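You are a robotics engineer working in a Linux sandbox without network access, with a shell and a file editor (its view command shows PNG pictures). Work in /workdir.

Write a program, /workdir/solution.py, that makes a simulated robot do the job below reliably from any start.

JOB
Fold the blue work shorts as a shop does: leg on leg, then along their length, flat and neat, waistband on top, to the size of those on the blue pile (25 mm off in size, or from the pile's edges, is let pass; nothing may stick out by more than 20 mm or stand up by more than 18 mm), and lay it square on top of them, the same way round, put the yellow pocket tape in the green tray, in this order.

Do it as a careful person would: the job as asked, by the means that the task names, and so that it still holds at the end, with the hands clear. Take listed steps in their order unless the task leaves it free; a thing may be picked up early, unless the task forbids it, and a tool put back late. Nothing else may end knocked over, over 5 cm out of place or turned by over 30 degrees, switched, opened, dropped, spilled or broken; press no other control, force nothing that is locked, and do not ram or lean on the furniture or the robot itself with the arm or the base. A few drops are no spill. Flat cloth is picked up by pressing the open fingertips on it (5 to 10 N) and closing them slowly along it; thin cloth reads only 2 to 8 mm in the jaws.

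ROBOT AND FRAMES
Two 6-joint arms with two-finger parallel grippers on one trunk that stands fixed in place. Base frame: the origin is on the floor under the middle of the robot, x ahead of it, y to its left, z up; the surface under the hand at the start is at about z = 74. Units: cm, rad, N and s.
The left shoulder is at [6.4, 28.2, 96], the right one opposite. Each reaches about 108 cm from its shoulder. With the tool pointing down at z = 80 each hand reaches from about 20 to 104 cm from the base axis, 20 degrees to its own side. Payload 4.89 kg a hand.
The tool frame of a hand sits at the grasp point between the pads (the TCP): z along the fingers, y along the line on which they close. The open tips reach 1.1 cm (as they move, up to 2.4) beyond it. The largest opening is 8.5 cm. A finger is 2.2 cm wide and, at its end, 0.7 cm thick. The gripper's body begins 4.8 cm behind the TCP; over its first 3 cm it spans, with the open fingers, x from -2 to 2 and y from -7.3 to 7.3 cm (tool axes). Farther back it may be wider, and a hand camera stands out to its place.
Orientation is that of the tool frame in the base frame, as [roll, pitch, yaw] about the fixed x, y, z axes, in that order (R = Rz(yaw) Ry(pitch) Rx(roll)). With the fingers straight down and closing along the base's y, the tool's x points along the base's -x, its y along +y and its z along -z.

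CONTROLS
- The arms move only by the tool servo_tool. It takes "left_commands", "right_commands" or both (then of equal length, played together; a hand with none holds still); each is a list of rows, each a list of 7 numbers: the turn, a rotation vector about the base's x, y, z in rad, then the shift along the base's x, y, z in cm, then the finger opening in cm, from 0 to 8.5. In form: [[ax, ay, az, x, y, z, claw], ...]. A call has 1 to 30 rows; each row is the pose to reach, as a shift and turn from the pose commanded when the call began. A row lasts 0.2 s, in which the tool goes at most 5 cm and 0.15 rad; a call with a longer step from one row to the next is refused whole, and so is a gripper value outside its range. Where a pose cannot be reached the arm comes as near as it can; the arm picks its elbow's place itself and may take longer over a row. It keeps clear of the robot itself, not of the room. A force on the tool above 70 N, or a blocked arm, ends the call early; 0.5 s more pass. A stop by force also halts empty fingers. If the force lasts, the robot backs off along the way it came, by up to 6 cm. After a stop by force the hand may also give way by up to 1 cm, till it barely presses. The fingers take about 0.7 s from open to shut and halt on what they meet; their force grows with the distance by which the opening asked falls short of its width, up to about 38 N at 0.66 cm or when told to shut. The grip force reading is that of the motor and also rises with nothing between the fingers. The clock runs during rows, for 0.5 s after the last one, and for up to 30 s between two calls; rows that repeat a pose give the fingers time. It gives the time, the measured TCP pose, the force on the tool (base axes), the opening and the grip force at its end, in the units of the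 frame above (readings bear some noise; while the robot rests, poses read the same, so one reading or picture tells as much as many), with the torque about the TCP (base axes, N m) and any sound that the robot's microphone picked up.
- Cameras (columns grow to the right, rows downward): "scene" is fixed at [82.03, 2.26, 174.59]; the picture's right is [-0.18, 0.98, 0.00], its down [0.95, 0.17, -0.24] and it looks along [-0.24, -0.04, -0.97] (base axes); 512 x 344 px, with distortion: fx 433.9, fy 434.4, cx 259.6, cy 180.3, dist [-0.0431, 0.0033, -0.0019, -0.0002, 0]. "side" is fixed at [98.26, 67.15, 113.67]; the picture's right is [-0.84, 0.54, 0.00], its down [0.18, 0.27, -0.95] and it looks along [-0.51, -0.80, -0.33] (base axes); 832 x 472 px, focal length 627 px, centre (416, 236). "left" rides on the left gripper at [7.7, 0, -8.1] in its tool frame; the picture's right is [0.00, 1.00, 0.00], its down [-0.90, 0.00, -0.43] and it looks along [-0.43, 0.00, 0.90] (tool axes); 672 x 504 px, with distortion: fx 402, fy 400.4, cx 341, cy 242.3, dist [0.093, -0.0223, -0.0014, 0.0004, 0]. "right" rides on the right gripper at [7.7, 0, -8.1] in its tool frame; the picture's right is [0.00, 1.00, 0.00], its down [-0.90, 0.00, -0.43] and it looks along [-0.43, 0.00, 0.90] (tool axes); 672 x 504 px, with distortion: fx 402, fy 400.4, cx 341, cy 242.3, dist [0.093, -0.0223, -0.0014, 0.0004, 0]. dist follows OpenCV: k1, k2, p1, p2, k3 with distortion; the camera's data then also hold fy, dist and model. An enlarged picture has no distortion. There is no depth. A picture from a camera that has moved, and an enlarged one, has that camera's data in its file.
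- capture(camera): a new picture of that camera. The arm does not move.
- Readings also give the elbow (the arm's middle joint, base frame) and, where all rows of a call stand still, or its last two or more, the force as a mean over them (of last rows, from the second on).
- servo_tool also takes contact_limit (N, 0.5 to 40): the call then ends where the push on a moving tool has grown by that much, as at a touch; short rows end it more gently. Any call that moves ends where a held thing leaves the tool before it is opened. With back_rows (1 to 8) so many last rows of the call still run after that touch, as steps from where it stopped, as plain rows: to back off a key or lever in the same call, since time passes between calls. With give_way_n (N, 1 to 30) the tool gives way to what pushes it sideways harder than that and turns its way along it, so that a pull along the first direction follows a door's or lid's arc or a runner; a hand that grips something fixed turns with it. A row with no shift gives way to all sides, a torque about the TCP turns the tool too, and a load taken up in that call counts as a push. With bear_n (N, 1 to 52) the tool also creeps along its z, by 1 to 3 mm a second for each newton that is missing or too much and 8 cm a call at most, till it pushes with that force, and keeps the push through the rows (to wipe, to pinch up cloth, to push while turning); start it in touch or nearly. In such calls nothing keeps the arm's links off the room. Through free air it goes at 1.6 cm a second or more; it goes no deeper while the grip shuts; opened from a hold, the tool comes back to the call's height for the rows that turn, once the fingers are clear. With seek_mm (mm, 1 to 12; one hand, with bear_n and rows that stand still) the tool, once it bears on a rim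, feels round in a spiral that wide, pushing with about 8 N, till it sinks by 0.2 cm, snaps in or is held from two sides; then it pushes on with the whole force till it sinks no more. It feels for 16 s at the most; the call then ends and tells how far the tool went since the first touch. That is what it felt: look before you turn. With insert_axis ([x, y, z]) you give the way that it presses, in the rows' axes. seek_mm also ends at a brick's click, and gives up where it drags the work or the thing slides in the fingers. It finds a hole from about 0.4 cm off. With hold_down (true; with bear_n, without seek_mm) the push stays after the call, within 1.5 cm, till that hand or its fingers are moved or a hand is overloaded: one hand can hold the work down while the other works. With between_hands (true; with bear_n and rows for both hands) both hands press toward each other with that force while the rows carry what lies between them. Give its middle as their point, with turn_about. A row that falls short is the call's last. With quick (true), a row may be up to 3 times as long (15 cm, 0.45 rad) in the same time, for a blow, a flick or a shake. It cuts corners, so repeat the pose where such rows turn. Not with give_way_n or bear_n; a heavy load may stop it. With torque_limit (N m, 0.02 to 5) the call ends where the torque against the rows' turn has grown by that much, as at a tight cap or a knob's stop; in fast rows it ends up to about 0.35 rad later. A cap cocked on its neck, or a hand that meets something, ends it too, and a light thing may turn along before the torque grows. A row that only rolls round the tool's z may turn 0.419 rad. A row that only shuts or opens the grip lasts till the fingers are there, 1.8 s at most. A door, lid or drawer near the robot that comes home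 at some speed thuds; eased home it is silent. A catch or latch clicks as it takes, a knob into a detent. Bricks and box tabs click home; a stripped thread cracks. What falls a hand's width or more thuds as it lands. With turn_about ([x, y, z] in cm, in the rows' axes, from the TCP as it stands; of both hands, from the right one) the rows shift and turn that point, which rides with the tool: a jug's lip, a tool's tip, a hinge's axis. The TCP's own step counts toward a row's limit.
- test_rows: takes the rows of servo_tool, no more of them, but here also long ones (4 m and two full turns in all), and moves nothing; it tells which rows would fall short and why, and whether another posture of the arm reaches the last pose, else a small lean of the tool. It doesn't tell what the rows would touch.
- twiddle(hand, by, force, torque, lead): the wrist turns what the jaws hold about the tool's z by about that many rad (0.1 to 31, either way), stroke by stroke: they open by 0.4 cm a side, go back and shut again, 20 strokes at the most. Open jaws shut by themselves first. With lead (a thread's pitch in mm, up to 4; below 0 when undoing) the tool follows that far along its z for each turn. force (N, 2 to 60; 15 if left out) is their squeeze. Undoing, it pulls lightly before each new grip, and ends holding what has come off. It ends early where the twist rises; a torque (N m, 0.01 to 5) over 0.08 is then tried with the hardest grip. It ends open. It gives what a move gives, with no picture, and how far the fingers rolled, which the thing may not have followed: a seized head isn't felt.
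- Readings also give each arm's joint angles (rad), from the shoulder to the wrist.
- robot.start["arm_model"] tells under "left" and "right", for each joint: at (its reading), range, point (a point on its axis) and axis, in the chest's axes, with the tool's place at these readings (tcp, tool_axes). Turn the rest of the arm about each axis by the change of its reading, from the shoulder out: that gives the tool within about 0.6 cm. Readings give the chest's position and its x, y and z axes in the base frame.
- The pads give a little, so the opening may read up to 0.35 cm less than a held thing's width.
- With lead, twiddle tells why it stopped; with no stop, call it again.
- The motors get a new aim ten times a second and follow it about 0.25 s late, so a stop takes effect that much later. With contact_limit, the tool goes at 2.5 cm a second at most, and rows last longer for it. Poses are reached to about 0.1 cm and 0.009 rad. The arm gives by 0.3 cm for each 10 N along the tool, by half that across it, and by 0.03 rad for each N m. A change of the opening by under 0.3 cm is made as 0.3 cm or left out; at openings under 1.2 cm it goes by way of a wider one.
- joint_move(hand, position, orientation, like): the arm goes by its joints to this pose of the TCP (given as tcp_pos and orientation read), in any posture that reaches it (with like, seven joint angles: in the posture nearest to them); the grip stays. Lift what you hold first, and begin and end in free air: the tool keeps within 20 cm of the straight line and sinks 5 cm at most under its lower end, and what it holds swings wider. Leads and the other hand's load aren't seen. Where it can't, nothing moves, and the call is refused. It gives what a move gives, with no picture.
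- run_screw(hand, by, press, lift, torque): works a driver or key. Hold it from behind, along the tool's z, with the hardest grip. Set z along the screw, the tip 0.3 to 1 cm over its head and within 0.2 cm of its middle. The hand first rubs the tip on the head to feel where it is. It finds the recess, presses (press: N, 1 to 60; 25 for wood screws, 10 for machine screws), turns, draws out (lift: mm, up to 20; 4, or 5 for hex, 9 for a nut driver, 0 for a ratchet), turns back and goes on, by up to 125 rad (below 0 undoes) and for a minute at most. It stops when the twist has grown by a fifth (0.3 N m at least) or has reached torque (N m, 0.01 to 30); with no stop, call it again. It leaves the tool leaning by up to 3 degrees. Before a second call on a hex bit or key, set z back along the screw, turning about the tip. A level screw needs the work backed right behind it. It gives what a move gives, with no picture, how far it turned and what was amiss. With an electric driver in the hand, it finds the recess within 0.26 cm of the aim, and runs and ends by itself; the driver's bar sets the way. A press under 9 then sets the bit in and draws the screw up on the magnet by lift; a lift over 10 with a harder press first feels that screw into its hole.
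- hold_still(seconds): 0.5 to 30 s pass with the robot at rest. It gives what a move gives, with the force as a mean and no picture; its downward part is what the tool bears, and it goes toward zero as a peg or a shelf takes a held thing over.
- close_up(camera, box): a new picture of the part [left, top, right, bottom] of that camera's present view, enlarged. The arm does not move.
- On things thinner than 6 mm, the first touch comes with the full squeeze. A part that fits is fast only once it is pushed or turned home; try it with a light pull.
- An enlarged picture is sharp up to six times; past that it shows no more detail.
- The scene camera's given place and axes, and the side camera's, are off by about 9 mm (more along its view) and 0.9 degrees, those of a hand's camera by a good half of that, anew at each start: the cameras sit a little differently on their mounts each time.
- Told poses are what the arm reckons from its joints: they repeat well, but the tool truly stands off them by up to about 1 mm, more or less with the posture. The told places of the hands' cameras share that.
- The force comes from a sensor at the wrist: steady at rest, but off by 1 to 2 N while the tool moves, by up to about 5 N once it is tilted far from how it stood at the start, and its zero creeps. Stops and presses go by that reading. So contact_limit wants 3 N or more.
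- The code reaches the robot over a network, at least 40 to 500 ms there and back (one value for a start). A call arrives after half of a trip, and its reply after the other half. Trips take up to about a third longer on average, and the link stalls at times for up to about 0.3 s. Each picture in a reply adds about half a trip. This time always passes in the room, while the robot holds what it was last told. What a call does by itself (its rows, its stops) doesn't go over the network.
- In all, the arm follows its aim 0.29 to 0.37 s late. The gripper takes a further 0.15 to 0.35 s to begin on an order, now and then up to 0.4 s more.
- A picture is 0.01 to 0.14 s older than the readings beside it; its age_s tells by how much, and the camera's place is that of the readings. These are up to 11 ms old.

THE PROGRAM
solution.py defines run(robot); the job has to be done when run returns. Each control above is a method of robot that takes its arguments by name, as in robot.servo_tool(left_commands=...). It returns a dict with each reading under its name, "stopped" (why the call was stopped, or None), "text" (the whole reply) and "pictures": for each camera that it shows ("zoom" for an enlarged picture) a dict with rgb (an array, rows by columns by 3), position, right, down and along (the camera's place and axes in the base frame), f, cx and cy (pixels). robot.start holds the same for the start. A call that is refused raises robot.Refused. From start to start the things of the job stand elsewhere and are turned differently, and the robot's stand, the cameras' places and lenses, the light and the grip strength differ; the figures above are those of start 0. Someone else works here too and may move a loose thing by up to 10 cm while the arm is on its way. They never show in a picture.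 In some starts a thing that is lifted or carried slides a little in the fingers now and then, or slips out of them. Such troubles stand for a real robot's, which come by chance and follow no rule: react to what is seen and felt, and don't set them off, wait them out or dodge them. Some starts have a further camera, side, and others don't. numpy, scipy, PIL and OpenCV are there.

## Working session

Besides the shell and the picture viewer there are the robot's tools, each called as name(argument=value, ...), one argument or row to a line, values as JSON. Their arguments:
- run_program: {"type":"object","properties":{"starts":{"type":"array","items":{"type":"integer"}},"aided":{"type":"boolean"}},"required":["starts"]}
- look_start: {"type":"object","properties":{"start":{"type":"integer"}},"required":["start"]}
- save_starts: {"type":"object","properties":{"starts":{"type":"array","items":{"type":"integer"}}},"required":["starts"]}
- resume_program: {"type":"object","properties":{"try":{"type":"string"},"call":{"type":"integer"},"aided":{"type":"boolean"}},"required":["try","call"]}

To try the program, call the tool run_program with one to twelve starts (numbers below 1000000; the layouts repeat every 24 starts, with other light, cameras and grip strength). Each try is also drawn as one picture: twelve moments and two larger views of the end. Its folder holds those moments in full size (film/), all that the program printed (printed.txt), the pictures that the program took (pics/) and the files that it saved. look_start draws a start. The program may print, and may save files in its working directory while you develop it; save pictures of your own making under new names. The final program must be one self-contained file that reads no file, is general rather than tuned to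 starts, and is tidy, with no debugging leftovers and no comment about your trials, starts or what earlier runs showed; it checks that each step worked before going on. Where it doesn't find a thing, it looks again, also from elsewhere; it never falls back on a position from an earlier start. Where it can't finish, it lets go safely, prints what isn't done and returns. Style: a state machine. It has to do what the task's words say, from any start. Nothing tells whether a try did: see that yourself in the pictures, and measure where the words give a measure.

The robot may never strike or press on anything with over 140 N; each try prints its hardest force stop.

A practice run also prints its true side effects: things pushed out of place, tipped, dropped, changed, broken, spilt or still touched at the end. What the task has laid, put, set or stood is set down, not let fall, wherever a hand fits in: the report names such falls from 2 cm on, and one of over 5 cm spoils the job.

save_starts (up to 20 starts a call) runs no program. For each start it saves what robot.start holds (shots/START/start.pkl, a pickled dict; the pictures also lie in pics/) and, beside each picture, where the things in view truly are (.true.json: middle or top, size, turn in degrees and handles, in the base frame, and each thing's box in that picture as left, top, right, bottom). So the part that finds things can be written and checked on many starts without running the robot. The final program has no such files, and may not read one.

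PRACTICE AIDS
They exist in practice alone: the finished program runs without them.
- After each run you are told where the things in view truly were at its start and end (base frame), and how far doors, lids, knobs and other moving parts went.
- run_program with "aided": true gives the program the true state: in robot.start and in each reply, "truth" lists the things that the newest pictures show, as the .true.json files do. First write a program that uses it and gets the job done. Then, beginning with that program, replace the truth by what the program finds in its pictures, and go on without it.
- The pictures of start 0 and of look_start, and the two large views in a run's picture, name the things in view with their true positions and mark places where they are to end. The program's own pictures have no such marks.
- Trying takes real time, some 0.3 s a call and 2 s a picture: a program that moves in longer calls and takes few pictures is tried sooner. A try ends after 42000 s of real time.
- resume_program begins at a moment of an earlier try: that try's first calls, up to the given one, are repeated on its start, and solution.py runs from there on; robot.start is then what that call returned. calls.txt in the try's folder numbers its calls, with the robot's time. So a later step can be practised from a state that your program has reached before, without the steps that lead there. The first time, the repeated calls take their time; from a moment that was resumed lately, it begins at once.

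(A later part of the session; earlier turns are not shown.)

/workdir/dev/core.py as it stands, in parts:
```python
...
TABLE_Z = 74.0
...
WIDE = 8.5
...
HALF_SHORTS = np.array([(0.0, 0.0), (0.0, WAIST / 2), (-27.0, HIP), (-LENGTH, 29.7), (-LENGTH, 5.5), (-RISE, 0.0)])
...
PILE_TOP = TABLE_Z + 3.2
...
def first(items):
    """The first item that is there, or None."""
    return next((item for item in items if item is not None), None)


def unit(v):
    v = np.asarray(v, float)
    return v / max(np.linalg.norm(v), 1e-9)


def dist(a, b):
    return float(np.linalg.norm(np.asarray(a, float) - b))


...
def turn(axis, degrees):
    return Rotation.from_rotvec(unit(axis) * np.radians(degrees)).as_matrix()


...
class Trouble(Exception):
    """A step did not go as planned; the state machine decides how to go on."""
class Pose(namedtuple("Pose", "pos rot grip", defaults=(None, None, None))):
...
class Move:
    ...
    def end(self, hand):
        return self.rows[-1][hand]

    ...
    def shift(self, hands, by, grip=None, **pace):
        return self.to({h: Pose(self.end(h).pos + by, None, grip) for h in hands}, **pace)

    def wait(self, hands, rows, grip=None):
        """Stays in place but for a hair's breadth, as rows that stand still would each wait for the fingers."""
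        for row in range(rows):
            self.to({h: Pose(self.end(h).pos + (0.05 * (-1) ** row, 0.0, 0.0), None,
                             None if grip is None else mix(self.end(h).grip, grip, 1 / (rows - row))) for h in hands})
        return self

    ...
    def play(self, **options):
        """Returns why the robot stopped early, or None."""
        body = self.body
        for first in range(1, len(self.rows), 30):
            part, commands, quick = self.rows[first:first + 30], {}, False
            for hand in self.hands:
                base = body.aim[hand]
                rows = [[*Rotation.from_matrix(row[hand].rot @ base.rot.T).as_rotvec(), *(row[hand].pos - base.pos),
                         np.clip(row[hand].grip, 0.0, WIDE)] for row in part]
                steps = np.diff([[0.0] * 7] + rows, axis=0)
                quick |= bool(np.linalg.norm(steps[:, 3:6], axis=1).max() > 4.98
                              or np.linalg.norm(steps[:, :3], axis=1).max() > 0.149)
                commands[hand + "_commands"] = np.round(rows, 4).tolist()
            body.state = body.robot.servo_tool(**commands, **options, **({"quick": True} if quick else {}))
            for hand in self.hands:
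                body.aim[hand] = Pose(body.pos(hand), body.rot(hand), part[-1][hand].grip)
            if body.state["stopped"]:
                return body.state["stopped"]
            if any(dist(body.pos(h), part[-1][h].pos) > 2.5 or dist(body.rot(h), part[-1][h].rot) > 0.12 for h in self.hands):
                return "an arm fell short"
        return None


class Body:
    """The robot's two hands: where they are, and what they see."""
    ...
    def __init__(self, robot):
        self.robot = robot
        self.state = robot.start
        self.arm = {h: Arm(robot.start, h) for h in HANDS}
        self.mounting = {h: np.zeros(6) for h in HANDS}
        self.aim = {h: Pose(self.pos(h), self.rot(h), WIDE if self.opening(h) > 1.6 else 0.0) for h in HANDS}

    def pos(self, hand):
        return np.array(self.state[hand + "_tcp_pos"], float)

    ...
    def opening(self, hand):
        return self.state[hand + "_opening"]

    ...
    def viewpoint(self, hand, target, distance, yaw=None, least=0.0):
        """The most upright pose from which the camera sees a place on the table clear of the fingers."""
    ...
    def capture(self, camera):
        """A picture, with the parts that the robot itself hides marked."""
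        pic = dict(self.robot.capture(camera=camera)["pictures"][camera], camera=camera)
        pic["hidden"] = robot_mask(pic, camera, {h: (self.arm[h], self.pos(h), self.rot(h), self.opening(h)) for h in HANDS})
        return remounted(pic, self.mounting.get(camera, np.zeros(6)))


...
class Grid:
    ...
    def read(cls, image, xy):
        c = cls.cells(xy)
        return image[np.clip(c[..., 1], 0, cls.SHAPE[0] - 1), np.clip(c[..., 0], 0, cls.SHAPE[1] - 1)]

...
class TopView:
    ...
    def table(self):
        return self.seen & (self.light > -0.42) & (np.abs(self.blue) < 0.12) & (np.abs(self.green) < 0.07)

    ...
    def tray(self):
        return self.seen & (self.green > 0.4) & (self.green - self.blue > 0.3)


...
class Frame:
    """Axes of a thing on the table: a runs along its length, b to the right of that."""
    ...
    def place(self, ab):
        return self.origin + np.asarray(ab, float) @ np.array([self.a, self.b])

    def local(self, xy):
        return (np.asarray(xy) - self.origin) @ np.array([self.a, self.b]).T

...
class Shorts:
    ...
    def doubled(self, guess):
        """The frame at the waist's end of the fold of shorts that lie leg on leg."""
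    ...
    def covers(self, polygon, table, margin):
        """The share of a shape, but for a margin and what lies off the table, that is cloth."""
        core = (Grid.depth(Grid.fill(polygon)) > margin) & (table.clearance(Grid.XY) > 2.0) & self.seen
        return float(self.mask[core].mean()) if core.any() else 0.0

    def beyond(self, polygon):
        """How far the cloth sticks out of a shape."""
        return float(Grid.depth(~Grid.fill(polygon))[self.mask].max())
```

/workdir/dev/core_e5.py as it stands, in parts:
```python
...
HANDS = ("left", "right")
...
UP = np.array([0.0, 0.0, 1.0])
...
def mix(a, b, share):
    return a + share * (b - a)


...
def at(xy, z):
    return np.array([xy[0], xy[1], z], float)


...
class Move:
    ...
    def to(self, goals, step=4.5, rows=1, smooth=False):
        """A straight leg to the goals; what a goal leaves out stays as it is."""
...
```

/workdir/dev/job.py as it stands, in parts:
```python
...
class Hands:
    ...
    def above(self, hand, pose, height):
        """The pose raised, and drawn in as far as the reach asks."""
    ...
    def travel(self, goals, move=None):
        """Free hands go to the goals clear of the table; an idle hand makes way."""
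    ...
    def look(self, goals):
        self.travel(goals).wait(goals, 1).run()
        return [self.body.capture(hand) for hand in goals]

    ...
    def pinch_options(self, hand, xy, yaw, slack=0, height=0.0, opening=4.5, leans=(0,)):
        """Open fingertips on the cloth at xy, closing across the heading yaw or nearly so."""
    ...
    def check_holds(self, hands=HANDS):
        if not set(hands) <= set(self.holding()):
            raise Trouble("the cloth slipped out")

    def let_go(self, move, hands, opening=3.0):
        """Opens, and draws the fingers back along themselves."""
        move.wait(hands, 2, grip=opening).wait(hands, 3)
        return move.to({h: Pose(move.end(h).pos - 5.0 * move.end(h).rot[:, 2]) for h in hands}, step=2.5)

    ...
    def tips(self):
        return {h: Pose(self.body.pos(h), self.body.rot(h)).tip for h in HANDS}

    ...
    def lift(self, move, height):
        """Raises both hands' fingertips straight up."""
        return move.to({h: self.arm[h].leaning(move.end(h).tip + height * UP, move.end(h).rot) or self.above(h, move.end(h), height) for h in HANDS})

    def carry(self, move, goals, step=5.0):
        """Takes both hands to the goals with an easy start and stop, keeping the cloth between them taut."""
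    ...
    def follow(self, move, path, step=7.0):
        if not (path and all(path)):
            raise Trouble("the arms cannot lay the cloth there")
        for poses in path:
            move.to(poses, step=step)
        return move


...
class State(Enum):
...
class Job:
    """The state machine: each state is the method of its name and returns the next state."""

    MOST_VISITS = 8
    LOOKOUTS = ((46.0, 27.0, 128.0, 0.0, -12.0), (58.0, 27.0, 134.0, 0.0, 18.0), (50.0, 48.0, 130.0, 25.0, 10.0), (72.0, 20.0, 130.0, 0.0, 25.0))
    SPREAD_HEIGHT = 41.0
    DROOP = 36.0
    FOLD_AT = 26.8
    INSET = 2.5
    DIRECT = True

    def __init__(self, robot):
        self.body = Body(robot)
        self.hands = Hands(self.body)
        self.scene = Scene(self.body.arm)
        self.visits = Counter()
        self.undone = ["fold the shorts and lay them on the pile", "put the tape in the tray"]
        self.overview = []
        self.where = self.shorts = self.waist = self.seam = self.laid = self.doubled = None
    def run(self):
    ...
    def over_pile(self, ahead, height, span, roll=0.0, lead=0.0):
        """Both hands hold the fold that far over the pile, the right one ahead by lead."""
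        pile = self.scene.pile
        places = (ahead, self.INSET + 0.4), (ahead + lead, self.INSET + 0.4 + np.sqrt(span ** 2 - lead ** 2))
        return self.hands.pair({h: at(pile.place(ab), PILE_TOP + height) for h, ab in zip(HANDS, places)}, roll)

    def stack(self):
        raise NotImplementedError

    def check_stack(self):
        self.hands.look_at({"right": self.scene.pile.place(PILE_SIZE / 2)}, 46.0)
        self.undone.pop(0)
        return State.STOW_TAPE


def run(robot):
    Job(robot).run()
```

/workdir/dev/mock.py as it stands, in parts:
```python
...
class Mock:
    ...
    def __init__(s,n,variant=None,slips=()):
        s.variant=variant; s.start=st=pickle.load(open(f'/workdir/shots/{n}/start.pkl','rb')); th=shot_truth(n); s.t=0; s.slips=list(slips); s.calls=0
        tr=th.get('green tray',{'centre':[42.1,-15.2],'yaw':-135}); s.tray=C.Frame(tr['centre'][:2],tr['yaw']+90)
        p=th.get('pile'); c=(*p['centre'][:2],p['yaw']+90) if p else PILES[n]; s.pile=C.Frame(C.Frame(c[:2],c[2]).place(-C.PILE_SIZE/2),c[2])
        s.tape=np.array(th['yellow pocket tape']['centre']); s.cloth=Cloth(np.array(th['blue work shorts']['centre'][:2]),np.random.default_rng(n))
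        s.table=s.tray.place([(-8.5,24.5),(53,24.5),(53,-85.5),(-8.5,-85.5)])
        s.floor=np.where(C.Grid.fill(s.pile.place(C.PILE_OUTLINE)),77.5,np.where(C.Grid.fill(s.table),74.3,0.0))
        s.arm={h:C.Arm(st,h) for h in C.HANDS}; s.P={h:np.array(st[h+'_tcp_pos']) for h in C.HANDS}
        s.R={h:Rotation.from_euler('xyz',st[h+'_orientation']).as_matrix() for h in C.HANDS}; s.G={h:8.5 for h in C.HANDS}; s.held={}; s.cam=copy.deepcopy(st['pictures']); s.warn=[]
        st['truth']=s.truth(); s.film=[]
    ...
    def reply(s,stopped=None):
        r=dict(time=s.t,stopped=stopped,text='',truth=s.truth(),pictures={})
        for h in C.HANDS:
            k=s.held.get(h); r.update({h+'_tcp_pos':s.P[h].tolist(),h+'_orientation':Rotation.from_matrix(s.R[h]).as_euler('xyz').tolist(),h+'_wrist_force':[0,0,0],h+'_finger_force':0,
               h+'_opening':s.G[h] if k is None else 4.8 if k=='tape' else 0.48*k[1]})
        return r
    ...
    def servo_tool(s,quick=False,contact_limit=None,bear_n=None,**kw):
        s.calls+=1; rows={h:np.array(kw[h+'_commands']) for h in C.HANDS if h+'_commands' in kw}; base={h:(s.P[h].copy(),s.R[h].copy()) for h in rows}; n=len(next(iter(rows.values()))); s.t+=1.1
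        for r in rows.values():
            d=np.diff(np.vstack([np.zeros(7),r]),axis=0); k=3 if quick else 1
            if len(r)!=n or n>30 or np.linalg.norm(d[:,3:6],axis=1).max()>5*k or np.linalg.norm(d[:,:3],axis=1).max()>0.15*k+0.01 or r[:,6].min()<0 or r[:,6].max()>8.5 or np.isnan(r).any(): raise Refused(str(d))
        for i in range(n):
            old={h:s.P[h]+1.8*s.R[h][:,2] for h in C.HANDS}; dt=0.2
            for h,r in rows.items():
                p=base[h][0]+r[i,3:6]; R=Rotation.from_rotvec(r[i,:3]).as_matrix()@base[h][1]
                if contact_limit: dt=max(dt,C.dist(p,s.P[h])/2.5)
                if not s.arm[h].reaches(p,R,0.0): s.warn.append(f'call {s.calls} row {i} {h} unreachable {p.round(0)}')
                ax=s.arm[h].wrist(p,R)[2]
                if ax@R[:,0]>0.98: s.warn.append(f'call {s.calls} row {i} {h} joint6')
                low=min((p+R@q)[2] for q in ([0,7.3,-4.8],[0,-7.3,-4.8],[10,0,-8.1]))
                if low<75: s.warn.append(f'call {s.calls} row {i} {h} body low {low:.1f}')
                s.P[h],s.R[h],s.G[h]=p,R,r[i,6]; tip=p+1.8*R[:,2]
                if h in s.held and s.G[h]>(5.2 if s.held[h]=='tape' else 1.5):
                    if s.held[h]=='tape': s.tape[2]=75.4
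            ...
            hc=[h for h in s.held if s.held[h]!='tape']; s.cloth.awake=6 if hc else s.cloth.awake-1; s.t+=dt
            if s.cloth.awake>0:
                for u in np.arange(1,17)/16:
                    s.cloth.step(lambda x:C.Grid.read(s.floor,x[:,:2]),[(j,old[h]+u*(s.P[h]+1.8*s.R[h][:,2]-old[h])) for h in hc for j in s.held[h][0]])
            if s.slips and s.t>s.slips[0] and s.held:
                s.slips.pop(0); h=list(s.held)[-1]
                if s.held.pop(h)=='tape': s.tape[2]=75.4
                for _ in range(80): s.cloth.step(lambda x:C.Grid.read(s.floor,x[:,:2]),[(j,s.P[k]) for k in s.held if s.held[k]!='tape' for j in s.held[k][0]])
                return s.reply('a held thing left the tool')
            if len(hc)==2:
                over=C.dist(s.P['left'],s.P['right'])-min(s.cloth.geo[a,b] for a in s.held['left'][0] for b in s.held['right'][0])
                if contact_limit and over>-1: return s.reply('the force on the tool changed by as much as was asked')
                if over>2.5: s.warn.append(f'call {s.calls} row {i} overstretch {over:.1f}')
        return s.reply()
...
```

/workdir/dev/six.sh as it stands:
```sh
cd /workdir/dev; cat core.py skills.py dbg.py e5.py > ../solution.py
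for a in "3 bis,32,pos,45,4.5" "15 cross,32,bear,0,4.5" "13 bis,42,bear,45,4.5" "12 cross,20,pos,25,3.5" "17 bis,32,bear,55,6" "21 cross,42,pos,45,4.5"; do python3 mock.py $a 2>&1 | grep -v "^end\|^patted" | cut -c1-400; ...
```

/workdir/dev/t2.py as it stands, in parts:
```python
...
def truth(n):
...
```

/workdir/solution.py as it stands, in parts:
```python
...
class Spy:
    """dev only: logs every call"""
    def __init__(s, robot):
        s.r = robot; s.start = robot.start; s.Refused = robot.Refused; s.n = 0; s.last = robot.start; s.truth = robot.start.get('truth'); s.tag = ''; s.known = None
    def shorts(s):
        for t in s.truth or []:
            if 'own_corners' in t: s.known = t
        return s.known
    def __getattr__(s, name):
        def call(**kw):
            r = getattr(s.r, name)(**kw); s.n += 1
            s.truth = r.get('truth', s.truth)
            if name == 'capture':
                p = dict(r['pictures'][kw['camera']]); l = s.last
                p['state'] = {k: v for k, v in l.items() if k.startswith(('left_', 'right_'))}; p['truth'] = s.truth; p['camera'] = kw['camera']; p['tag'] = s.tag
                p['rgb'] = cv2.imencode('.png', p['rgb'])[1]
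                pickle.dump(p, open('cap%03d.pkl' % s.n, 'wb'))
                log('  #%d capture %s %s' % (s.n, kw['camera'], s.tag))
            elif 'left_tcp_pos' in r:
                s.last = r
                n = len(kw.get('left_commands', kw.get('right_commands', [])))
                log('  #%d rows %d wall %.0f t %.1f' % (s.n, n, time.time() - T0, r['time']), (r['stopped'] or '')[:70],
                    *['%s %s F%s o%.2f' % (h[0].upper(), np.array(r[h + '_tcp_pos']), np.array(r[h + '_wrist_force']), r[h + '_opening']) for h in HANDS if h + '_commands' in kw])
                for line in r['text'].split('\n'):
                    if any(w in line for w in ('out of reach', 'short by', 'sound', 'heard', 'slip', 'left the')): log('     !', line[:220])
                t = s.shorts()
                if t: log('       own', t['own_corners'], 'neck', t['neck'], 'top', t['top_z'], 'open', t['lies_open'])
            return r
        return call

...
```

```bash
cd /workdir/runs && awk '/== hangKM/,0' 009_start17/log.txt | sed 's/np.float64//g' | cut -c1-250 | head -40; awk '/== hangCK/,/== pinchKM/' 009_start17/log.txt | grep "own\|rows" | cut -c1-200; cat 009_start17/printed.txt | cut -c1-900
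```

```text
== hangKM
  #50 rows 30 wall 2265 t 119.9  L [ 90.5 -10.9 106.5] F[-0.8 -2.1 -3.5] o1.03 R [ 94.6 -32.8 106.8] F[ 0.6  2.6 -1.3] o0.79
       own [[94.1, -36.4, 88.4], [89.9, -35.2, 96.6], [99.2, -26.6, 80.1], [94.3, -26.3, 76.5]] neck [97.9, -12.0, 77.6] top 107.2 open 0.12
  #51 rows 2 wall 2291 t 121.0  L [ 90.5 -10.9 107. ] F[ 0.2 -1.3 -4.3] o1.03 R [ 94.6 -32.7 107.4] F[-0.1  1.3 -1.6] o0.79
       own [[94.2, -36.4, 88.9], [89.8, -35.1, 97.2], [99.2, -26.6, 80.6], [94.4, -26.3, 77.0]] neck [97.7, -12.1, 78.0] top 107.6 open 0.13
  #52 capture side hangKM
  #53 capture scene hangKM
== onpile
  #54 rows 11 wall 2384 t 124.3  L [ 61.1 -16.4  79.9] F[-2.1 -1.5 -0.7] o1.03 R [ 64.6 -37.7  80. ] F[ 1.9 -0.2  2.2] o0.77
       own [[81.3, -38.7, 78.3], [71.0, -39.0, 78.1], [90.3, -27.9, 80.7], [92.9, -26.5, 77.0]] neck [90.4, -12.6, 80.8] top 80.9 open 0.31
  #55 capture side onpile
  #56 capture left onpile
  #57 capture right onpile
== release
  #58 rows 16 wall 2471 t 129.2  L [55.2  9.5 97.3] F[-0.7 -1.3 -3.2] o8.52 R [ 79.  -26.2 108.4] F[-1.1 -0.5 -0.5] o8.52
       own [[81.3, -38.6, 78.2], [71.0, -38.8, 78.3], [90.4, -27.9, 80.6], [93.0, -26.5, 77.0]] neck [90.4, -12.5, 80.8] top 81.4 open 0.31
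  #59 capture right release
  #60 capture left release
  #61 capture side release
  #62 capture scene release
[{'name': 'blue work shorts', 'centre': [74.6, -24.8, 78.6], 'corners': [[60.6, -14.9, 78.5], [66.2, -41.0, 79.9], [93.3, -26.5, 77.8], [90.8, -11.7, 78.0]], 'top_z': 81.4, 'own_corners': [[81.3, -38.6, 78.2], [71.0, -38.8, 78.3], [90.4, -27.9, 80.6]
== pat
  #63 rows 16 wall 2504 t 133.5  L [ 43.9  46.  116.1] F[-0.5 -0.3  0. ] o8.52 R [ 62.8 -17.4  81. ] F[-0.3  0.1  0.4] o0.00
       own [[81.3, -38.6, 78.2], [71.0, -38.8, 78.3], [90.4, -27.9, 80.6], [93.0, -26.5, 77.0]] neck [90.4, -12.5, 80.8] top 81.4 open 0.31
  #64 rows 9 wall 2541 t 136.0  R [ 66.  -36.2  81. ] F[-0.1  0.2  1.6] o0.00
       own [[81.3, -38.6, 78.2], [71.0, -38.9, 78.3], [90.4, -27.9, 80.6], [93.0, -26.5, 77.0]] neck [90.4, -12.6, 80.8] top 80.9 open 0.31
  #65 rows 9 wall 2565 t 138.5  R [ 78.8 -26.2 108.4] F[-0.6 -0.2 -0.6] o8.52
       own [[81.3, -38.6, 78.2], [71.0, -38.8, 78.3], [90.4, -27.9, 80.6], [93.0, -26.5, 77.0]] neck [90.4, -12.5, 80.8] top 81.3 open 0.31
  #66 capture right pat
  #67 capture side pat
  #38 rows 23 wall 1772 t 97.4  L [ 71.2  -8.  124.3] F[-0.1  0.6 -2.5] o0.65 R [ 53.8  -0.9 112.5] F[ 2.   2.1 -1.5] o0.96
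       own [[55.9, 3.9, 74.9], [57.3, -5.1, 77.2], [81.9, -13.8, 109.9], [83.9, -9.8, 110.0]] neck [73.9, -9.0, 124.6] top 124.6 open 0.13
  #41 rows 30 wall 1915 t 104.2  L [ 78.2  37.  110.8] F[ 0.1  0.1 -1.3] o7.61 R [ 67.6   8.  110.3] F[ 0.2 -0.1 -0.9] o7.61
       own [[55.0, 3.8, 74.1], [58.5, 4.7, 78.0], [96.4, 22.0, 77.1], [97.8, 24.8, 75.2]] neck [93.1, 39.1, 77.2] top 78.4 open 0.46
  #42 rows 2 wall 1919 t 105.5  L [ 75.1  36.8 116.4] F[-0.1 -0.3 -0.2] o8.47 R [ 67.7   1.9 115.8] F[ 0.3 -0.5 -1. ] o8.52
       own [[55.0, 3.8, 74.1], [58.5, 4.7, 78.0], [96.4, 22.0, 77.1], [97.8, 24.8, 75.2]] neck [93.1, 39.1, 77.2] top 78.4 open 0.46
bis 32.0 bear 55.0 6.0
end {'name': 'blue work shorts', 'centre': [74.6, -24.8, 78.6], 'corners': [[60.6, -14.9, 78.5], [66.2, -41.0, 79.9], [93.3, -26.5, 77.8], [90.8, -11.7, 78.0]], 'top_z': 81.4, 'own_corners': [[81.3, -38.6, 78.2], [71.0, -38.8, 78.3], [90.4, -27.9, 80.6], [93.0, -26.5, 77.0]], 'lies_open': 0.31, 'neck': [90.4, -12.5, 80.8]} pile [ 60.8 -13.7] 9.211458397567554
patted {'name': 'blue work shorts', 'centre': [74.6, -24.8, 78.5], 'corners': [[60.5, -14.8, 78.1], [66.2, -41.0, 79.5], [93.3, -26.5, 77.8], [90.8, -11.7, 78.0]], 'top_z': 81.3, 'own_corners': [[81.3, -38.6, 78.2], [71.0, -38.8, 78.3], [90.4, -27.9, 80.6], [93.0, -26.5, 77.0]], 'lies_open': 0.31, 'neck': [90.4, -12.5, 80.8]}
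```

```bash
cd /workdir/dev && python3 - <<'E'
s=open('job.py').read()
old=s[s.index('    def stack(self):'):s.index('    def check_stack(self):')]
new='''    def stack(self):
        """The hanging shorts touch the pile's far edge with their waistband and are drawn down onto it."""
        hands, span = self.hands, self.hands.span()
        reach = self.reach_over_pile(span)
        stride = float(np.clip(1.3 * (30.0 - reach), 0.0, 14.0))
        self.wind_up(hands.lift(self.body.move(), 22.0), reach, span, stride).run()
        hands.check_holds()
        self.swing(reach, span, stride, 1.0).run()
        hands.let_go(self.draw_down(reach, span), HANDS, 2.6).run()
        return State.CHECK_STACK

    def reach_over_pile(self, span):
        reach = first(a for a in np.arange(30.0, 5.0, -1.0) if self.over_pile(a + 0.5, self.HANG, span) and self.over_pile(a + 0.5, 16.0, span))
        if not reach:
            raise Trouble("the pile is out of reach")
        return reach

    def wind_up(self, move, reach, span, stride):
        back = at(-2.0 * stride * self.scene.pile.a, 0.0)
        start = {h: pose._replace(pos=pose.pos + back) for h, pose in self.over_pile(reach, self.HANG, span).items()}
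        return self.hands.carry(move, start, 4.0).wait(HANDS, 4)

    def swing(self, reach, span, stride, dip):
        """Where the hands do not reach the far edge, a short swing takes the waistband there."""
        move = self.body.move().to(self.over_pile(reach, self.HANG, span), step=14.5, rows=2).shift(HANDS, -dip * UP, step=14.5)
        return move.to(self.over_pile(reach, 20.0, span), step=10.0).wait(HANDS, 3)

    def draw_down(self, reach, span):
        top = np.clip(42.0 - reach, 16.0, 20.0) if reach < 22.0 else 20.0
        path = [self.over_pile(mix(2.5, min(reach, 24.0), s), mix(2.3, 16.0 if reach < 22.0 else 19.0, s), span, 50.0 * (1.0 - s)) for s in np.linspace(1.0, 0.0, 8)]
        return self.hands.follow(self.body.move(), path + [self.over_pile(2.5, 1.3, span, 50.0)], 5.0)

'''
s=s.replace(old,new).replace("        top = np.clip(42.0 - reach, 16.0, 20.0) if reach < 22.0 else 20.0\n","")
s=s.replace("    INSET = 2.5\n","    INSET = 2.5\n    HANG = 29.5\n")
open('job.py','w').write(s)
E
python3 - <<'E'
import sys; sys.path.insert(0,'/workdir/dev')
from t2 import truth
print({n:tuple(truth(n)['blue work shorts']['centre'][:2]) for n in range(24)})
E
```

```text
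{0: (87.1, 3.3), 1: (76.9, -0.4), 2: (91.5, 17.5), 3: (76.5, -0.6), 4: (77.9, 15.9), 5: (88.6, 5.3), 6: (46.7, 5.7), 7: (84.2, 0.5), 8: (84.7, -3.9), 9: (77.6, -0.5), 10: (81.2, -0.4), 11: (58.1, 1.4), 12: (78.3, 5.8), 13: (81.3, 4.2), 14: (90.3, 14.0), 15: (74.2, 2.3), 16: (74.3, 0.9), 17: (79.1, 6.2), 18: (75.4, 16.9), 19: (75.6, 7.8), 20: (86.5, 16.5), 21: (60.2, 0.4), 22: (84.6, 5.6), 23: (89.9, -2.8)}
```

```bash
cd /workdir/dev && cat > dbg.py <<'E'


import time, pickle, traceback
np.set_printoptions(precision=1, suppress=True, linewidth=220, legacy='1.25')
T0 = time.time()
LOG = open('log.txt', 'w')
def log(*a): print(*a, file=LOG, flush=True)
def r1(v): return np.round(np.array(v, float), 1).tolist()
HEAPS = {0: (87.1, 3.3), 1: (76.9, -0.4), 2: (91.5, 17.5), 3: (76.5, -0.6), 4: (77.9, 15.9), 5: (88.6, 5.3), 6: (46.7, 5.7), 7: (84.2, 0.5), 8: (84.7, -3.9), 9: (77.6, -0.5), 10: (81.2, -0.4), 11: (58.1, 1.4), 12: (78.3, 5.8), 13: (81.3, 4.2), 14: (90.3, 14.0), 15: (74.2, 2.3), 16: (74.3, 0.9), 17: (79.1, 6.2), 18: (75.4, 16.9), 19: (75.6, 7.8), 20: (86.5, 16.5), 21: (60.2, 0.4), 22: (84.6, 5.6), 23: (89.9, -2.8)}
class Spy:
    """dev only: logs every call"""
    def __init__(s, robot):
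        s.r = robot; s.start = robot.start; s.Refused = robot.Refused; s.n = 0; s.last = robot.start; s.truth = robot.start.get('truth'); s.tag = ''; s.known = None; s.body = None
    def shorts(s):
        for t in s.truth or []:
            if 'own_corners' in t: s.known = t
        return s.known
    def __getattr__(s, name):
        def call(**kw):
            r = getattr(s.r, name)(**kw); s.n += 1
            s.truth = r.get('truth', s.truth)
            if name == 'capture':
                p = dict(r['pictures'][kw['camera']]); l = s.last
                p['state'] = {k: v for k, v in l.items() if k.startswith(('left_', 'right_'))}; p['truth'] = s.truth; p['camera'] = kw['camera']; p['tag'] = s.tag
                p['mounting'] = s.body.mounting.get(kw['camera'], np.zeros(6))
                p['rgb'] = cv2.imencode('.png', p['rgb'], [cv2.IMWRITE_PNG_COMPRESSION, 1])[1]
                pickle.dump(p, open('cap%03d.pkl' % s.n, 'wb'))
                log('  #%d capture %s %s' % (s.n, kw['camera'], s.tag))
            elif 'left_tcp_pos' in r:
                s.last = r
                n = len(kw.get('left_commands', kw.get('right_commands', [])))
                log('  #%d rows %d wall %.0f t %.1f' % (s.n, n, time.time() - T0, r['time']), (r['stopped'] or '')[:110],
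                    *['%s %s F%s o%.2f' % (h[0].upper(), np.array(r[h + '_tcp_pos']), np.array(r[h + '_wrist_force']), r[h + '_opening']) for h in HANDS if h + '_commands' in kw])
                for line in r['text'].split('\n'):
                    if any(w in line for w in ('out of reach', 'short by', 'sound', 'heard', 'slip', 'left the')): log('     !', line[:220])
                t = s.shorts()
                if t: log('       own', t['own_corners'], 'neck', t['neck'], 'top', t['top_z'], 'open', t['lies_open'])
            return r
        return call
def gaze(eye, target):
    sight = unit(target - eye); y = unit(np.cross(UP, sight)); z = turn(y, 15.5) @ sight
    rot = np.column_stack([np.cross(y, z), y, z]); return Pose(eye - rot @ Body.CAMERA, rot, WIDE)
class Logged(Job):
    CAP = 270.0
    def __init__(s, robot):
        s.spy = Spy(robot); super().__init__(s.spy); s.spy.body = s.body; t = s.spy.shorts()
        s.layout = getattr(robot, 'layout', None) if hasattr(robot, 'cloth') else t and min(HEAPS, key=lambda n: dist(HEAPS[n], t['centre'][:2]))
        s.trail = []
    def tag(s, t): s.spy.tag = t; log('==', t)
    def snap(s, *cams):
        for c in cams:
            try: s.body.capture(c)
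            except s.spy.Refused: pass
    def own(s, frame):
        t = s.spy.shorts()
        if not t: return ''
        f = lambda q: r1([*frame.local(q[:2]), q[2]])
        return 'C %s W %s %s H %s %s top %s box %s' % (f(t['neck']), *[f(t['own_corners'][k]) for k in (2, 3, 0, 1)], t['top_z'], [f(q)[:2] for q in t.get('corners', [])])
    def step(s, state):
        s.tag(state.name); s.trail.append(state.name)
        if s.spy.last['time'] > s.CAP and state not in (State.CHECK_STACK, State.STOW_TAPE, State.CHECK_TAPE): print('time cap'); return State.GIVE_UP
        try: nxt = super().step(state)
        except (Trouble, s.spy.Refused) as e: log('TROUBLE', repr(e)[:300]); s.tag('trouble'); s.snap('scene', 'side'); raise
        sc = s.scene
        if state is State.CALIBRATE:
            log('mount', {h: np.round(m, 2).tolist() for h, m in s.body.mounting.items()}, 'pile', sc.pile.origin, sc.pile.yaw, 'tray', sc.tray.origin, sc.tray.yaw, 'tape', sc.tape.origin, 'table', sc.table.middle, sc.table.yaw, sc.table.half)
            log([t for t in s.spy.truth or [] if 'own_corners' not in t])
        if state is State.INSPECT: log('area', s.shorts.area, 'waist', s.waist)
        if state in (State.LEG_ON_LEG, State.CHECK_LEGS) and s.doubled: log('doubled', s.doubled.origin, s.doubled.yaw, s.own(s.doubled), 'twist', s.hands.twist)
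        if state is State.CHECK_LEGS and s.shorts:
            shape = s.doubled.place(HALF_SHORTS); log('covers', s.shorts.covers(shape, sc.table, 2.5), 'beyond', s.shorts.beyond(shape), 'pile', sc.pile.origin, sc.pile.yaw); s.snap('side')
        return nxt
    def run(s):
        try: super().run()
        except Exception: log(traceback.format_exc()); print(traceback.format_exc()[-700:]); s.snap('scene', 'side', 'left', 'right')
        print(' '.join(s.trail), 't %.0f' % s.spy.last['time'])
E
cat > e10.py <<'E'
class Dev(Logged):
    def __init__(s, robot):
        super().__init__(robot)
        s.DIRECT, s.unpinch, s.DROOP = {1: (True, True, 36.0), 10: (True, False, 36.0), 12: (False, True, 36.0), 19: (True, True, 28.0), 23: (False, False, 36.0), 5: (True, False, 44.0)}.get(s.layout, (True, s.layout % 2, 36.0))
        print('layout', s.layout, 'direct', s.DIRECT, 'unpinch', s.unpinch, 'droop', s.DROOP)
    def release_flat(s, move):
        if not s.unpinch: return super().release_flat(move)
        b = s.body; move.to({h: Pose(move.end(h).pos - 0.3 * UP) for h in HANDS}).run()
        b.move().wait(HANDS, 2).wait(HANDS, 5, grip=5.5).wait(HANDS, 2).run(bear_n=4.0)
        b.move().to({h: Pose(b.pos(h) - 5.0 * b.rot(h)[:, 2]) for h in HANDS}, step=2.5).run()
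    def stack(s):
        b, hands, P = s.body, s.hands, s.scene.pile; span = hands.span(); reach = s.reach_over_pile(span); log('reach', reach, 'span', span)
        move = hands.lift(b.move(), 22.0)
        for k, (stride, dip) in enumerate(((12.0, 0.3), (12.0, 3.5), (12.0, 7.0), (8.0, 2.0), (float(np.clip(1.3 * (30.0 - reach), 0.0, 14.0)), 2.0))):
            s.wind_up(move, reach, span, stride).run(); hands.check_holds()
            if not k: log('hang', s.own(P)); s.snap('side')
            s.swing(reach, span, stride, dip).run(); log('swing', reach, stride, dip, s.own(P)); s.snap('side')
            move = b.move().to(s.over_pile(reach, s.HANG, span))
        s.draw_down(reach, span).run(); log('down', s.own(P)); s.snap('side')
        hands.let_go(b.move(), HANDS, 2.6).run(); log('released', s.own(P))
        return State.CHECK_STACK
    def views(s):
        P = s.scene.pile
        s.hands.look({'right': s.body.viewpoint('right', P.place((13.0, 15.0)), 44.0), 'left': gaze(at(P.place((-2.0, -36.0)), TABLE_Z + 16.0), at(P.place((12.0, 10.0)), PILE_TOP))}); s.snap('side')
    def check_stack(s):
        b, hands, P = s.body, s.hands, s.scene.pile
        s.views(); print('end', s.own(P)); log(s.spy.truth); s.tag('pat')
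        for ab in ((24.0, 2.8), (24.5, 16.0), (17.5, 8.0), (2.0, 2.8), (2.0, 24.5)):
            p = first(hands.pinch_options('right', P.place(ab), P.yaw, 30, height=4.6, opening=0.5))
            if not p: continue
            pose = p.pose._replace(grip=0.0)
            hands.travel({'right': hands.above('right', pose, 5.0)}).to({'right': pose}, step=2.5).run()
            b.move().wait(['right'], 6).run(bear_n=8.0); z = hands.tips()['right'][2]
            b.move().shift(['right'], 5.0 * UP, grip=0.4).run(); log('pat', ab, 'tip z %.2f' % z, s.own(P))
        s.views(); print('patted', s.own(P))
        s.undone.pop(0); return State.STOW_TAPE
    def stow_tape(s):
        old = s.hands.set_tape_down
        def down(hand): s.snap(hand); old(hand)
        s.hands.set_tape_down = down
        try: return super().stow_tape()
        finally: s.hands.set_tape_down = old
def run(robot): Dev(robot).run()
E
python3 - <<'E'
s=open('/workdir/dev/mock.py').read()
s=s.replace("s.variant=variant;","s.variant=variant; s.layout=n;")
s=s.replace("s.pile=C.Frame(C.Frame(c[:2],c[2]).place(-C.PILE_SIZE/2),c[2])","s.pile=C.Frame(C.Frame(c[:2],c[2]).place(-C.PILE_SIZE/2),c[2]); s.warn=[]")
s=s.replace("if contact_limit: dt=max(dt,C.dist(p,s.P[h])/2.5)","if contact_limit: dt=max(dt,C.dist(p,s.P[h])/2.5)")
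s=s.replace("4.8 if k=='tape'","5.1 if k=='tape'")
open('/workdir/dev/mock.py','w').write(s)
E
cat > mk.sh <<'E'
cd /workdir/dev; cat core.py job.py dbg.py $1 > ../solution.py
E
sh mk.sh e10.py; time python3 mock.py 1
```

```text
layout 1 direct True unpinch True droop 36.0
CHECK_STACK: [[ 0.   0.   0.   0.   0.   4.7  2.6]
 [-0.3  0.   0.2  0.   0.   0.   0. ]
 [-0.3  0.   0.2  0.   0.   0.   0. ]
 [-0.3  0.   0.2  0.   0.   0.   0. ]
 [-0.3  0.   0.2  0.   0.   0.   0. ]
 [-0.3  0.   0.2  0.   0.   0.   0. ]
 [-0.3  0.   0.2  0.   0.   0.   0. ]
 [-0.1  0.2  0.3  1.3  3.9  0.6  0.8]
 [-0.1  0.2  0.3  1.3  3.9  0.6  0.8]
 [-0.   0.2  0.3  1.3  3.9  0.6  0.8]
 [-0.   0.2  0.2  1.3  3.9  0.6  0.8]
 [ 3.2 -2.3 -4.6  1.3  3.9  0.6  0.8]
 [-0.3 -0.   0.2  1.3  3.9  0.6  0.8]
 [-0.3  0.   0.2  1.3  3.9  0.6  0.8]
 [ 0.   0.   0.   0.1  0.   0.   0. ]]
CHECK_STACK: [[ 0.   0.   0.   0.   0.   4.7  2.6]
 [-0.3  0.   0.2  0.   0.   0.   0. ]
 [-0.3  0.   0.2  0.   0.   0.   0. ]
 [-0.3  0.   0.2  0.   0.   0.   0. ]
 [-0.3  0.   0.2  0.   0.   0.   0. ]
 [-0.3  0.   0.2  0.   0.   0.   0. ]
 [-0.3  0.   0.2  0.   0.   0.   0. ]
 [-0.1  0.2  0.3  1.3  3.9  0.6  0.8]
 [-0.1  0.2  0.3  1.3  3.9  0.6  0.8]
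 [-0.   0.2  0.3  1.3  3.9  0.6  0.8]
 [-0.   0.2  0.2  1.3  3.9  0.6  0.8]
 [ 3.2 -2.3 -4.6  1.3  3.9  0.6  0.8]
 [-0.3 -0.   0.2  1.3  3.9  0.6  0.8]
 [-0.3  0.   0.2  1.3  3.9  0.6  0.8]
 [ 0.   0.   0.   0.1  0.   0.   0. ]]
CHECK_STACK: [[ 0.   0.   0.   0.   0.   4.7  2.6]
 [-0.3  0.   0.2  0.   0.   0.   0. ]
 [-0.3  0.   0.2  0.   0.   0.   0. ]
 [-0.3  0.   0.2  0.   0.   0.   0. ]
 [-0.3  0.   0.2  0.   0.   0.   0. ]
 [-0.3  0.   0.2  0.   0.   0.   0. ]
 [-0.3  0.   0.2  0.   0.   0.   0. ]
 [-0.1  0.2  0.3  1.3  3.9  0.6  0.8]
 [-0.1  0.2  0.3  1.3  3.9  0.6  0.8]
 [-0.   0.2  0.3  1.3  3.9  0.6  0.8]
 [-0.   0.2  0.2  1.3  3.9  0.6  0.8]
 [ 3.2 -2.3 -4.6  1.3  3.9  0.6  0.8]
 [-0.3 -0.   0.2  1.3  3.9  0.6  0.8]
 [-0.3  0.   0.2  1.3  3.9  0.6  0.8]
 [ 0.   0.   0.   0.1  0.   0.   0. ]]
CHECK_STACK: [[ 0.   0.   0.   0.   0.   4.7  2.6]
 [-0.3  0.   0.2  0.   0.   0.   0. ]
 [-0.3  0.   0.2  0.   0.   0.   0. ]
 [-0.3  0.   0.2  0.   0.   0.   0. ]
 [-0.3  0.   0.2  0.   0.   0.   0. ]
 [-0.3  0.   0.2  0.   0.   0.   0. ]
 [-0.3  0.   0.2  0.   0.   0.   0. ]
 [-0.1  0.2  0.3  1.3  3.9  0.6  0.8]
 [-0.1  0.2  0.3  1.3  3.9  0.6  0.8]
 [-0.   0.2  0.3  1.3  3.9  0.6  0.8]
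 [-0.   0.2  0.2  1.3  3.9  0.6  0.8]
 [ 3.2 -2.3 -4.6  1.3  3.9  0.6  0.8]
 [-0.3 -0.   0.2  1.3  3.9  0.6  0.8]
 [-0.3  0.   0.2  1.3  3.9  0.6  0.8]
 [ 0.   0.   0.   0.1  0.   0.   0. ]]
CHECK_STACK: [[ 0.   0.   0.   0.   0.   4.7  2.6]
 [-0.3  0.   0.2  0.   0.   0.   0. ]
 [-0.3  0.   0.2  0.   0.   0.   0. ]
 [-0.3  0.   0.2  0.   0.   0.   0. ]
 [-0.3  0.   0.2  0.   0.   0.   0. ]
 [-0.3  0.   0.2  0.   0.   0.   0. ]
 [-0.3  0.   0.2  0.   0.   0.   0. ]
 [-0.1  0.2  0.3  1.3  3.9  0.6  0.8]
 [-0.1  0.2  0.3  1.3  3.9  0.6  0.8]
 [-0.   0.2  0.3  1.3  3.9  0.6  0.8]
 [-0.   0.2  0.2  1.3  3.9  0.6  0.8]
 [ 3.2 -2.3 -4.6  1.3  3.9  0.6  0.8]
 [-0.3 -0.   0.2  1.3  3.9  0.6  0.8]
 [-0.3  0.   0.2  1.3  3.9  0.6  0.8]
 [ 0.   0.   0.   0.1  0.   0.   0. ]]
CHECK_STACK: [[ 0.   0.   0.   0.   0.   4.7  2.6]
 [-0.3  0.   0.2  0.   0.   0.   0. ]
 [-0.3  0.   0.2  0.   0.   0.   0. ]
 [-0.3  0.   0.2  0.   0.   0.   0. ]
 [-0.3  0.   0.2  0.   0.   0.   0. ]
 [-0.3  0.   0.2  0.   0.   0.   0. ]
 [-0.3  0.   0.2  0.   0.   0.   0. ]
 [-0.1  0.2  0.3  1.3  3.9  0.6  0.8]
 [-0.1  0.2  0.3  1.3  3.9  0.6  0.8]
 [-0.   0.2  0.3  1.3  3.9  0.6  0.8]
 [-0.   0.2  0.2  1.3  3.9  0.6  0.8]
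 [ 3.2 -2.3 -4.6  1.3  3.9  0.6  0.8]
 [-0.3 -0.   0.2  1.3  3.9  0.6  0.8]
 [-0.3  0.   0.2  1.3  3.9  0.6  0.8]
 [ 0.   0.   0.   0.1  0.   0.   0. ]]
CHECK_STACK: [[ 0.   0.   0.   0.   0.   4.7  2.6]
 [-0.3  0.   0.2  0.   0.   0.   0. ]
 [-0.3  0.   0.2  0.   0.   0.   0. ]
 [-0.3  0.   0.2  0.   0.   0.   0. ]
 [-0.3  0.   0.2  0.   0.   0.   0. ]
 [-0.3  0.   0.2  0.   0.   0.   0. ]
 [-0.3  0.   0.2  0.   0.   0.   0. ]
 [-0.1  0.2  0.3  1.3  3.9  0.6  0.8]
 [-0.1  0.2  0.3  1.3  3.9  0.6  0.8]
 [-0.   0.2  0.3  1.3  3.9  0.6  0.8]
 [-0.   0.2  0.2  1.3  3.9  0.6  0.8]
 [ 3.2 -2.3 -4.6  1.3  3.9  0.6  0.8]
 [-0.3 -0.   0.2  1.3  3.9  0.6  0.8]
 [-0.3  0.   0.2  1.3  3.9  0.6  0.8]
 [ 0.   0.   0.   0.1  0.   0.   0. ]]
CHECK_STACK: [[ 0.   0.   0.   0.   0.   4.7  2.6]
 [-0.3  0.   0.2  0.   0.   0.   0. ]
 [-0.3  0.   0.2  0.   0.   0.   0. ]
 [-0.3  0.   0.2  0.   0.   0.   0. ]
 [-0.3  0.   0.2  0.   0.   0.   0. ]
 [-0.3  0.   0.2  0.   0.   0.   0. ]
 [-0.3  0.   0.2  0.   0.   0.   0. ]
 [-0.1  0.2  0.3  1.3  3.9  0.6  0.8]
 [-0.1  0.2  0.3  1.3  3.9  0.6  0.8]
 [-0.   0.2  0.3  1.3  3.9  0.6  0.8]
 [-0.   0.2  0.2  1.3  3.9  0.6  0.8]
 [ 3.2 -2.3 -4.6  1.3  3.9  0.6  0.8]
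 [-0.3 -0.   0.2  1.3  3.9  0.6  0.8]
 [-0.3  0.   0.2  1.3  3.9  0.6  0.8]
 [ 0.   0.   0.   0.1  0.   0.   0. ]]
Not done: fold the shorts and lay them on the pile
Not done: put the tape in the tray
SURVEY CALIBRATE PARK_TAPE INSPECT LIFT_HEAP TAKE_TAIL SPREAD INSPECT REGRIP SPREAD INSPECT REGRIP SPREAD INSPECT REGRIP SPREAD INSPECT REGRIP SPREAD INSPECT LEG_ON_LEG CHECK_LEGS FOLD STACK CHECK_STACK CHECK_STACK CHECK_STACK CHECK_STACK CHECK_STACK CHECK_STACK CHECK_STACK CHECK_STACK t 273
start 1 t 273 warnings 0 []
real	0m10.132s
user	0m10.081s
sys	0m0.470s
```

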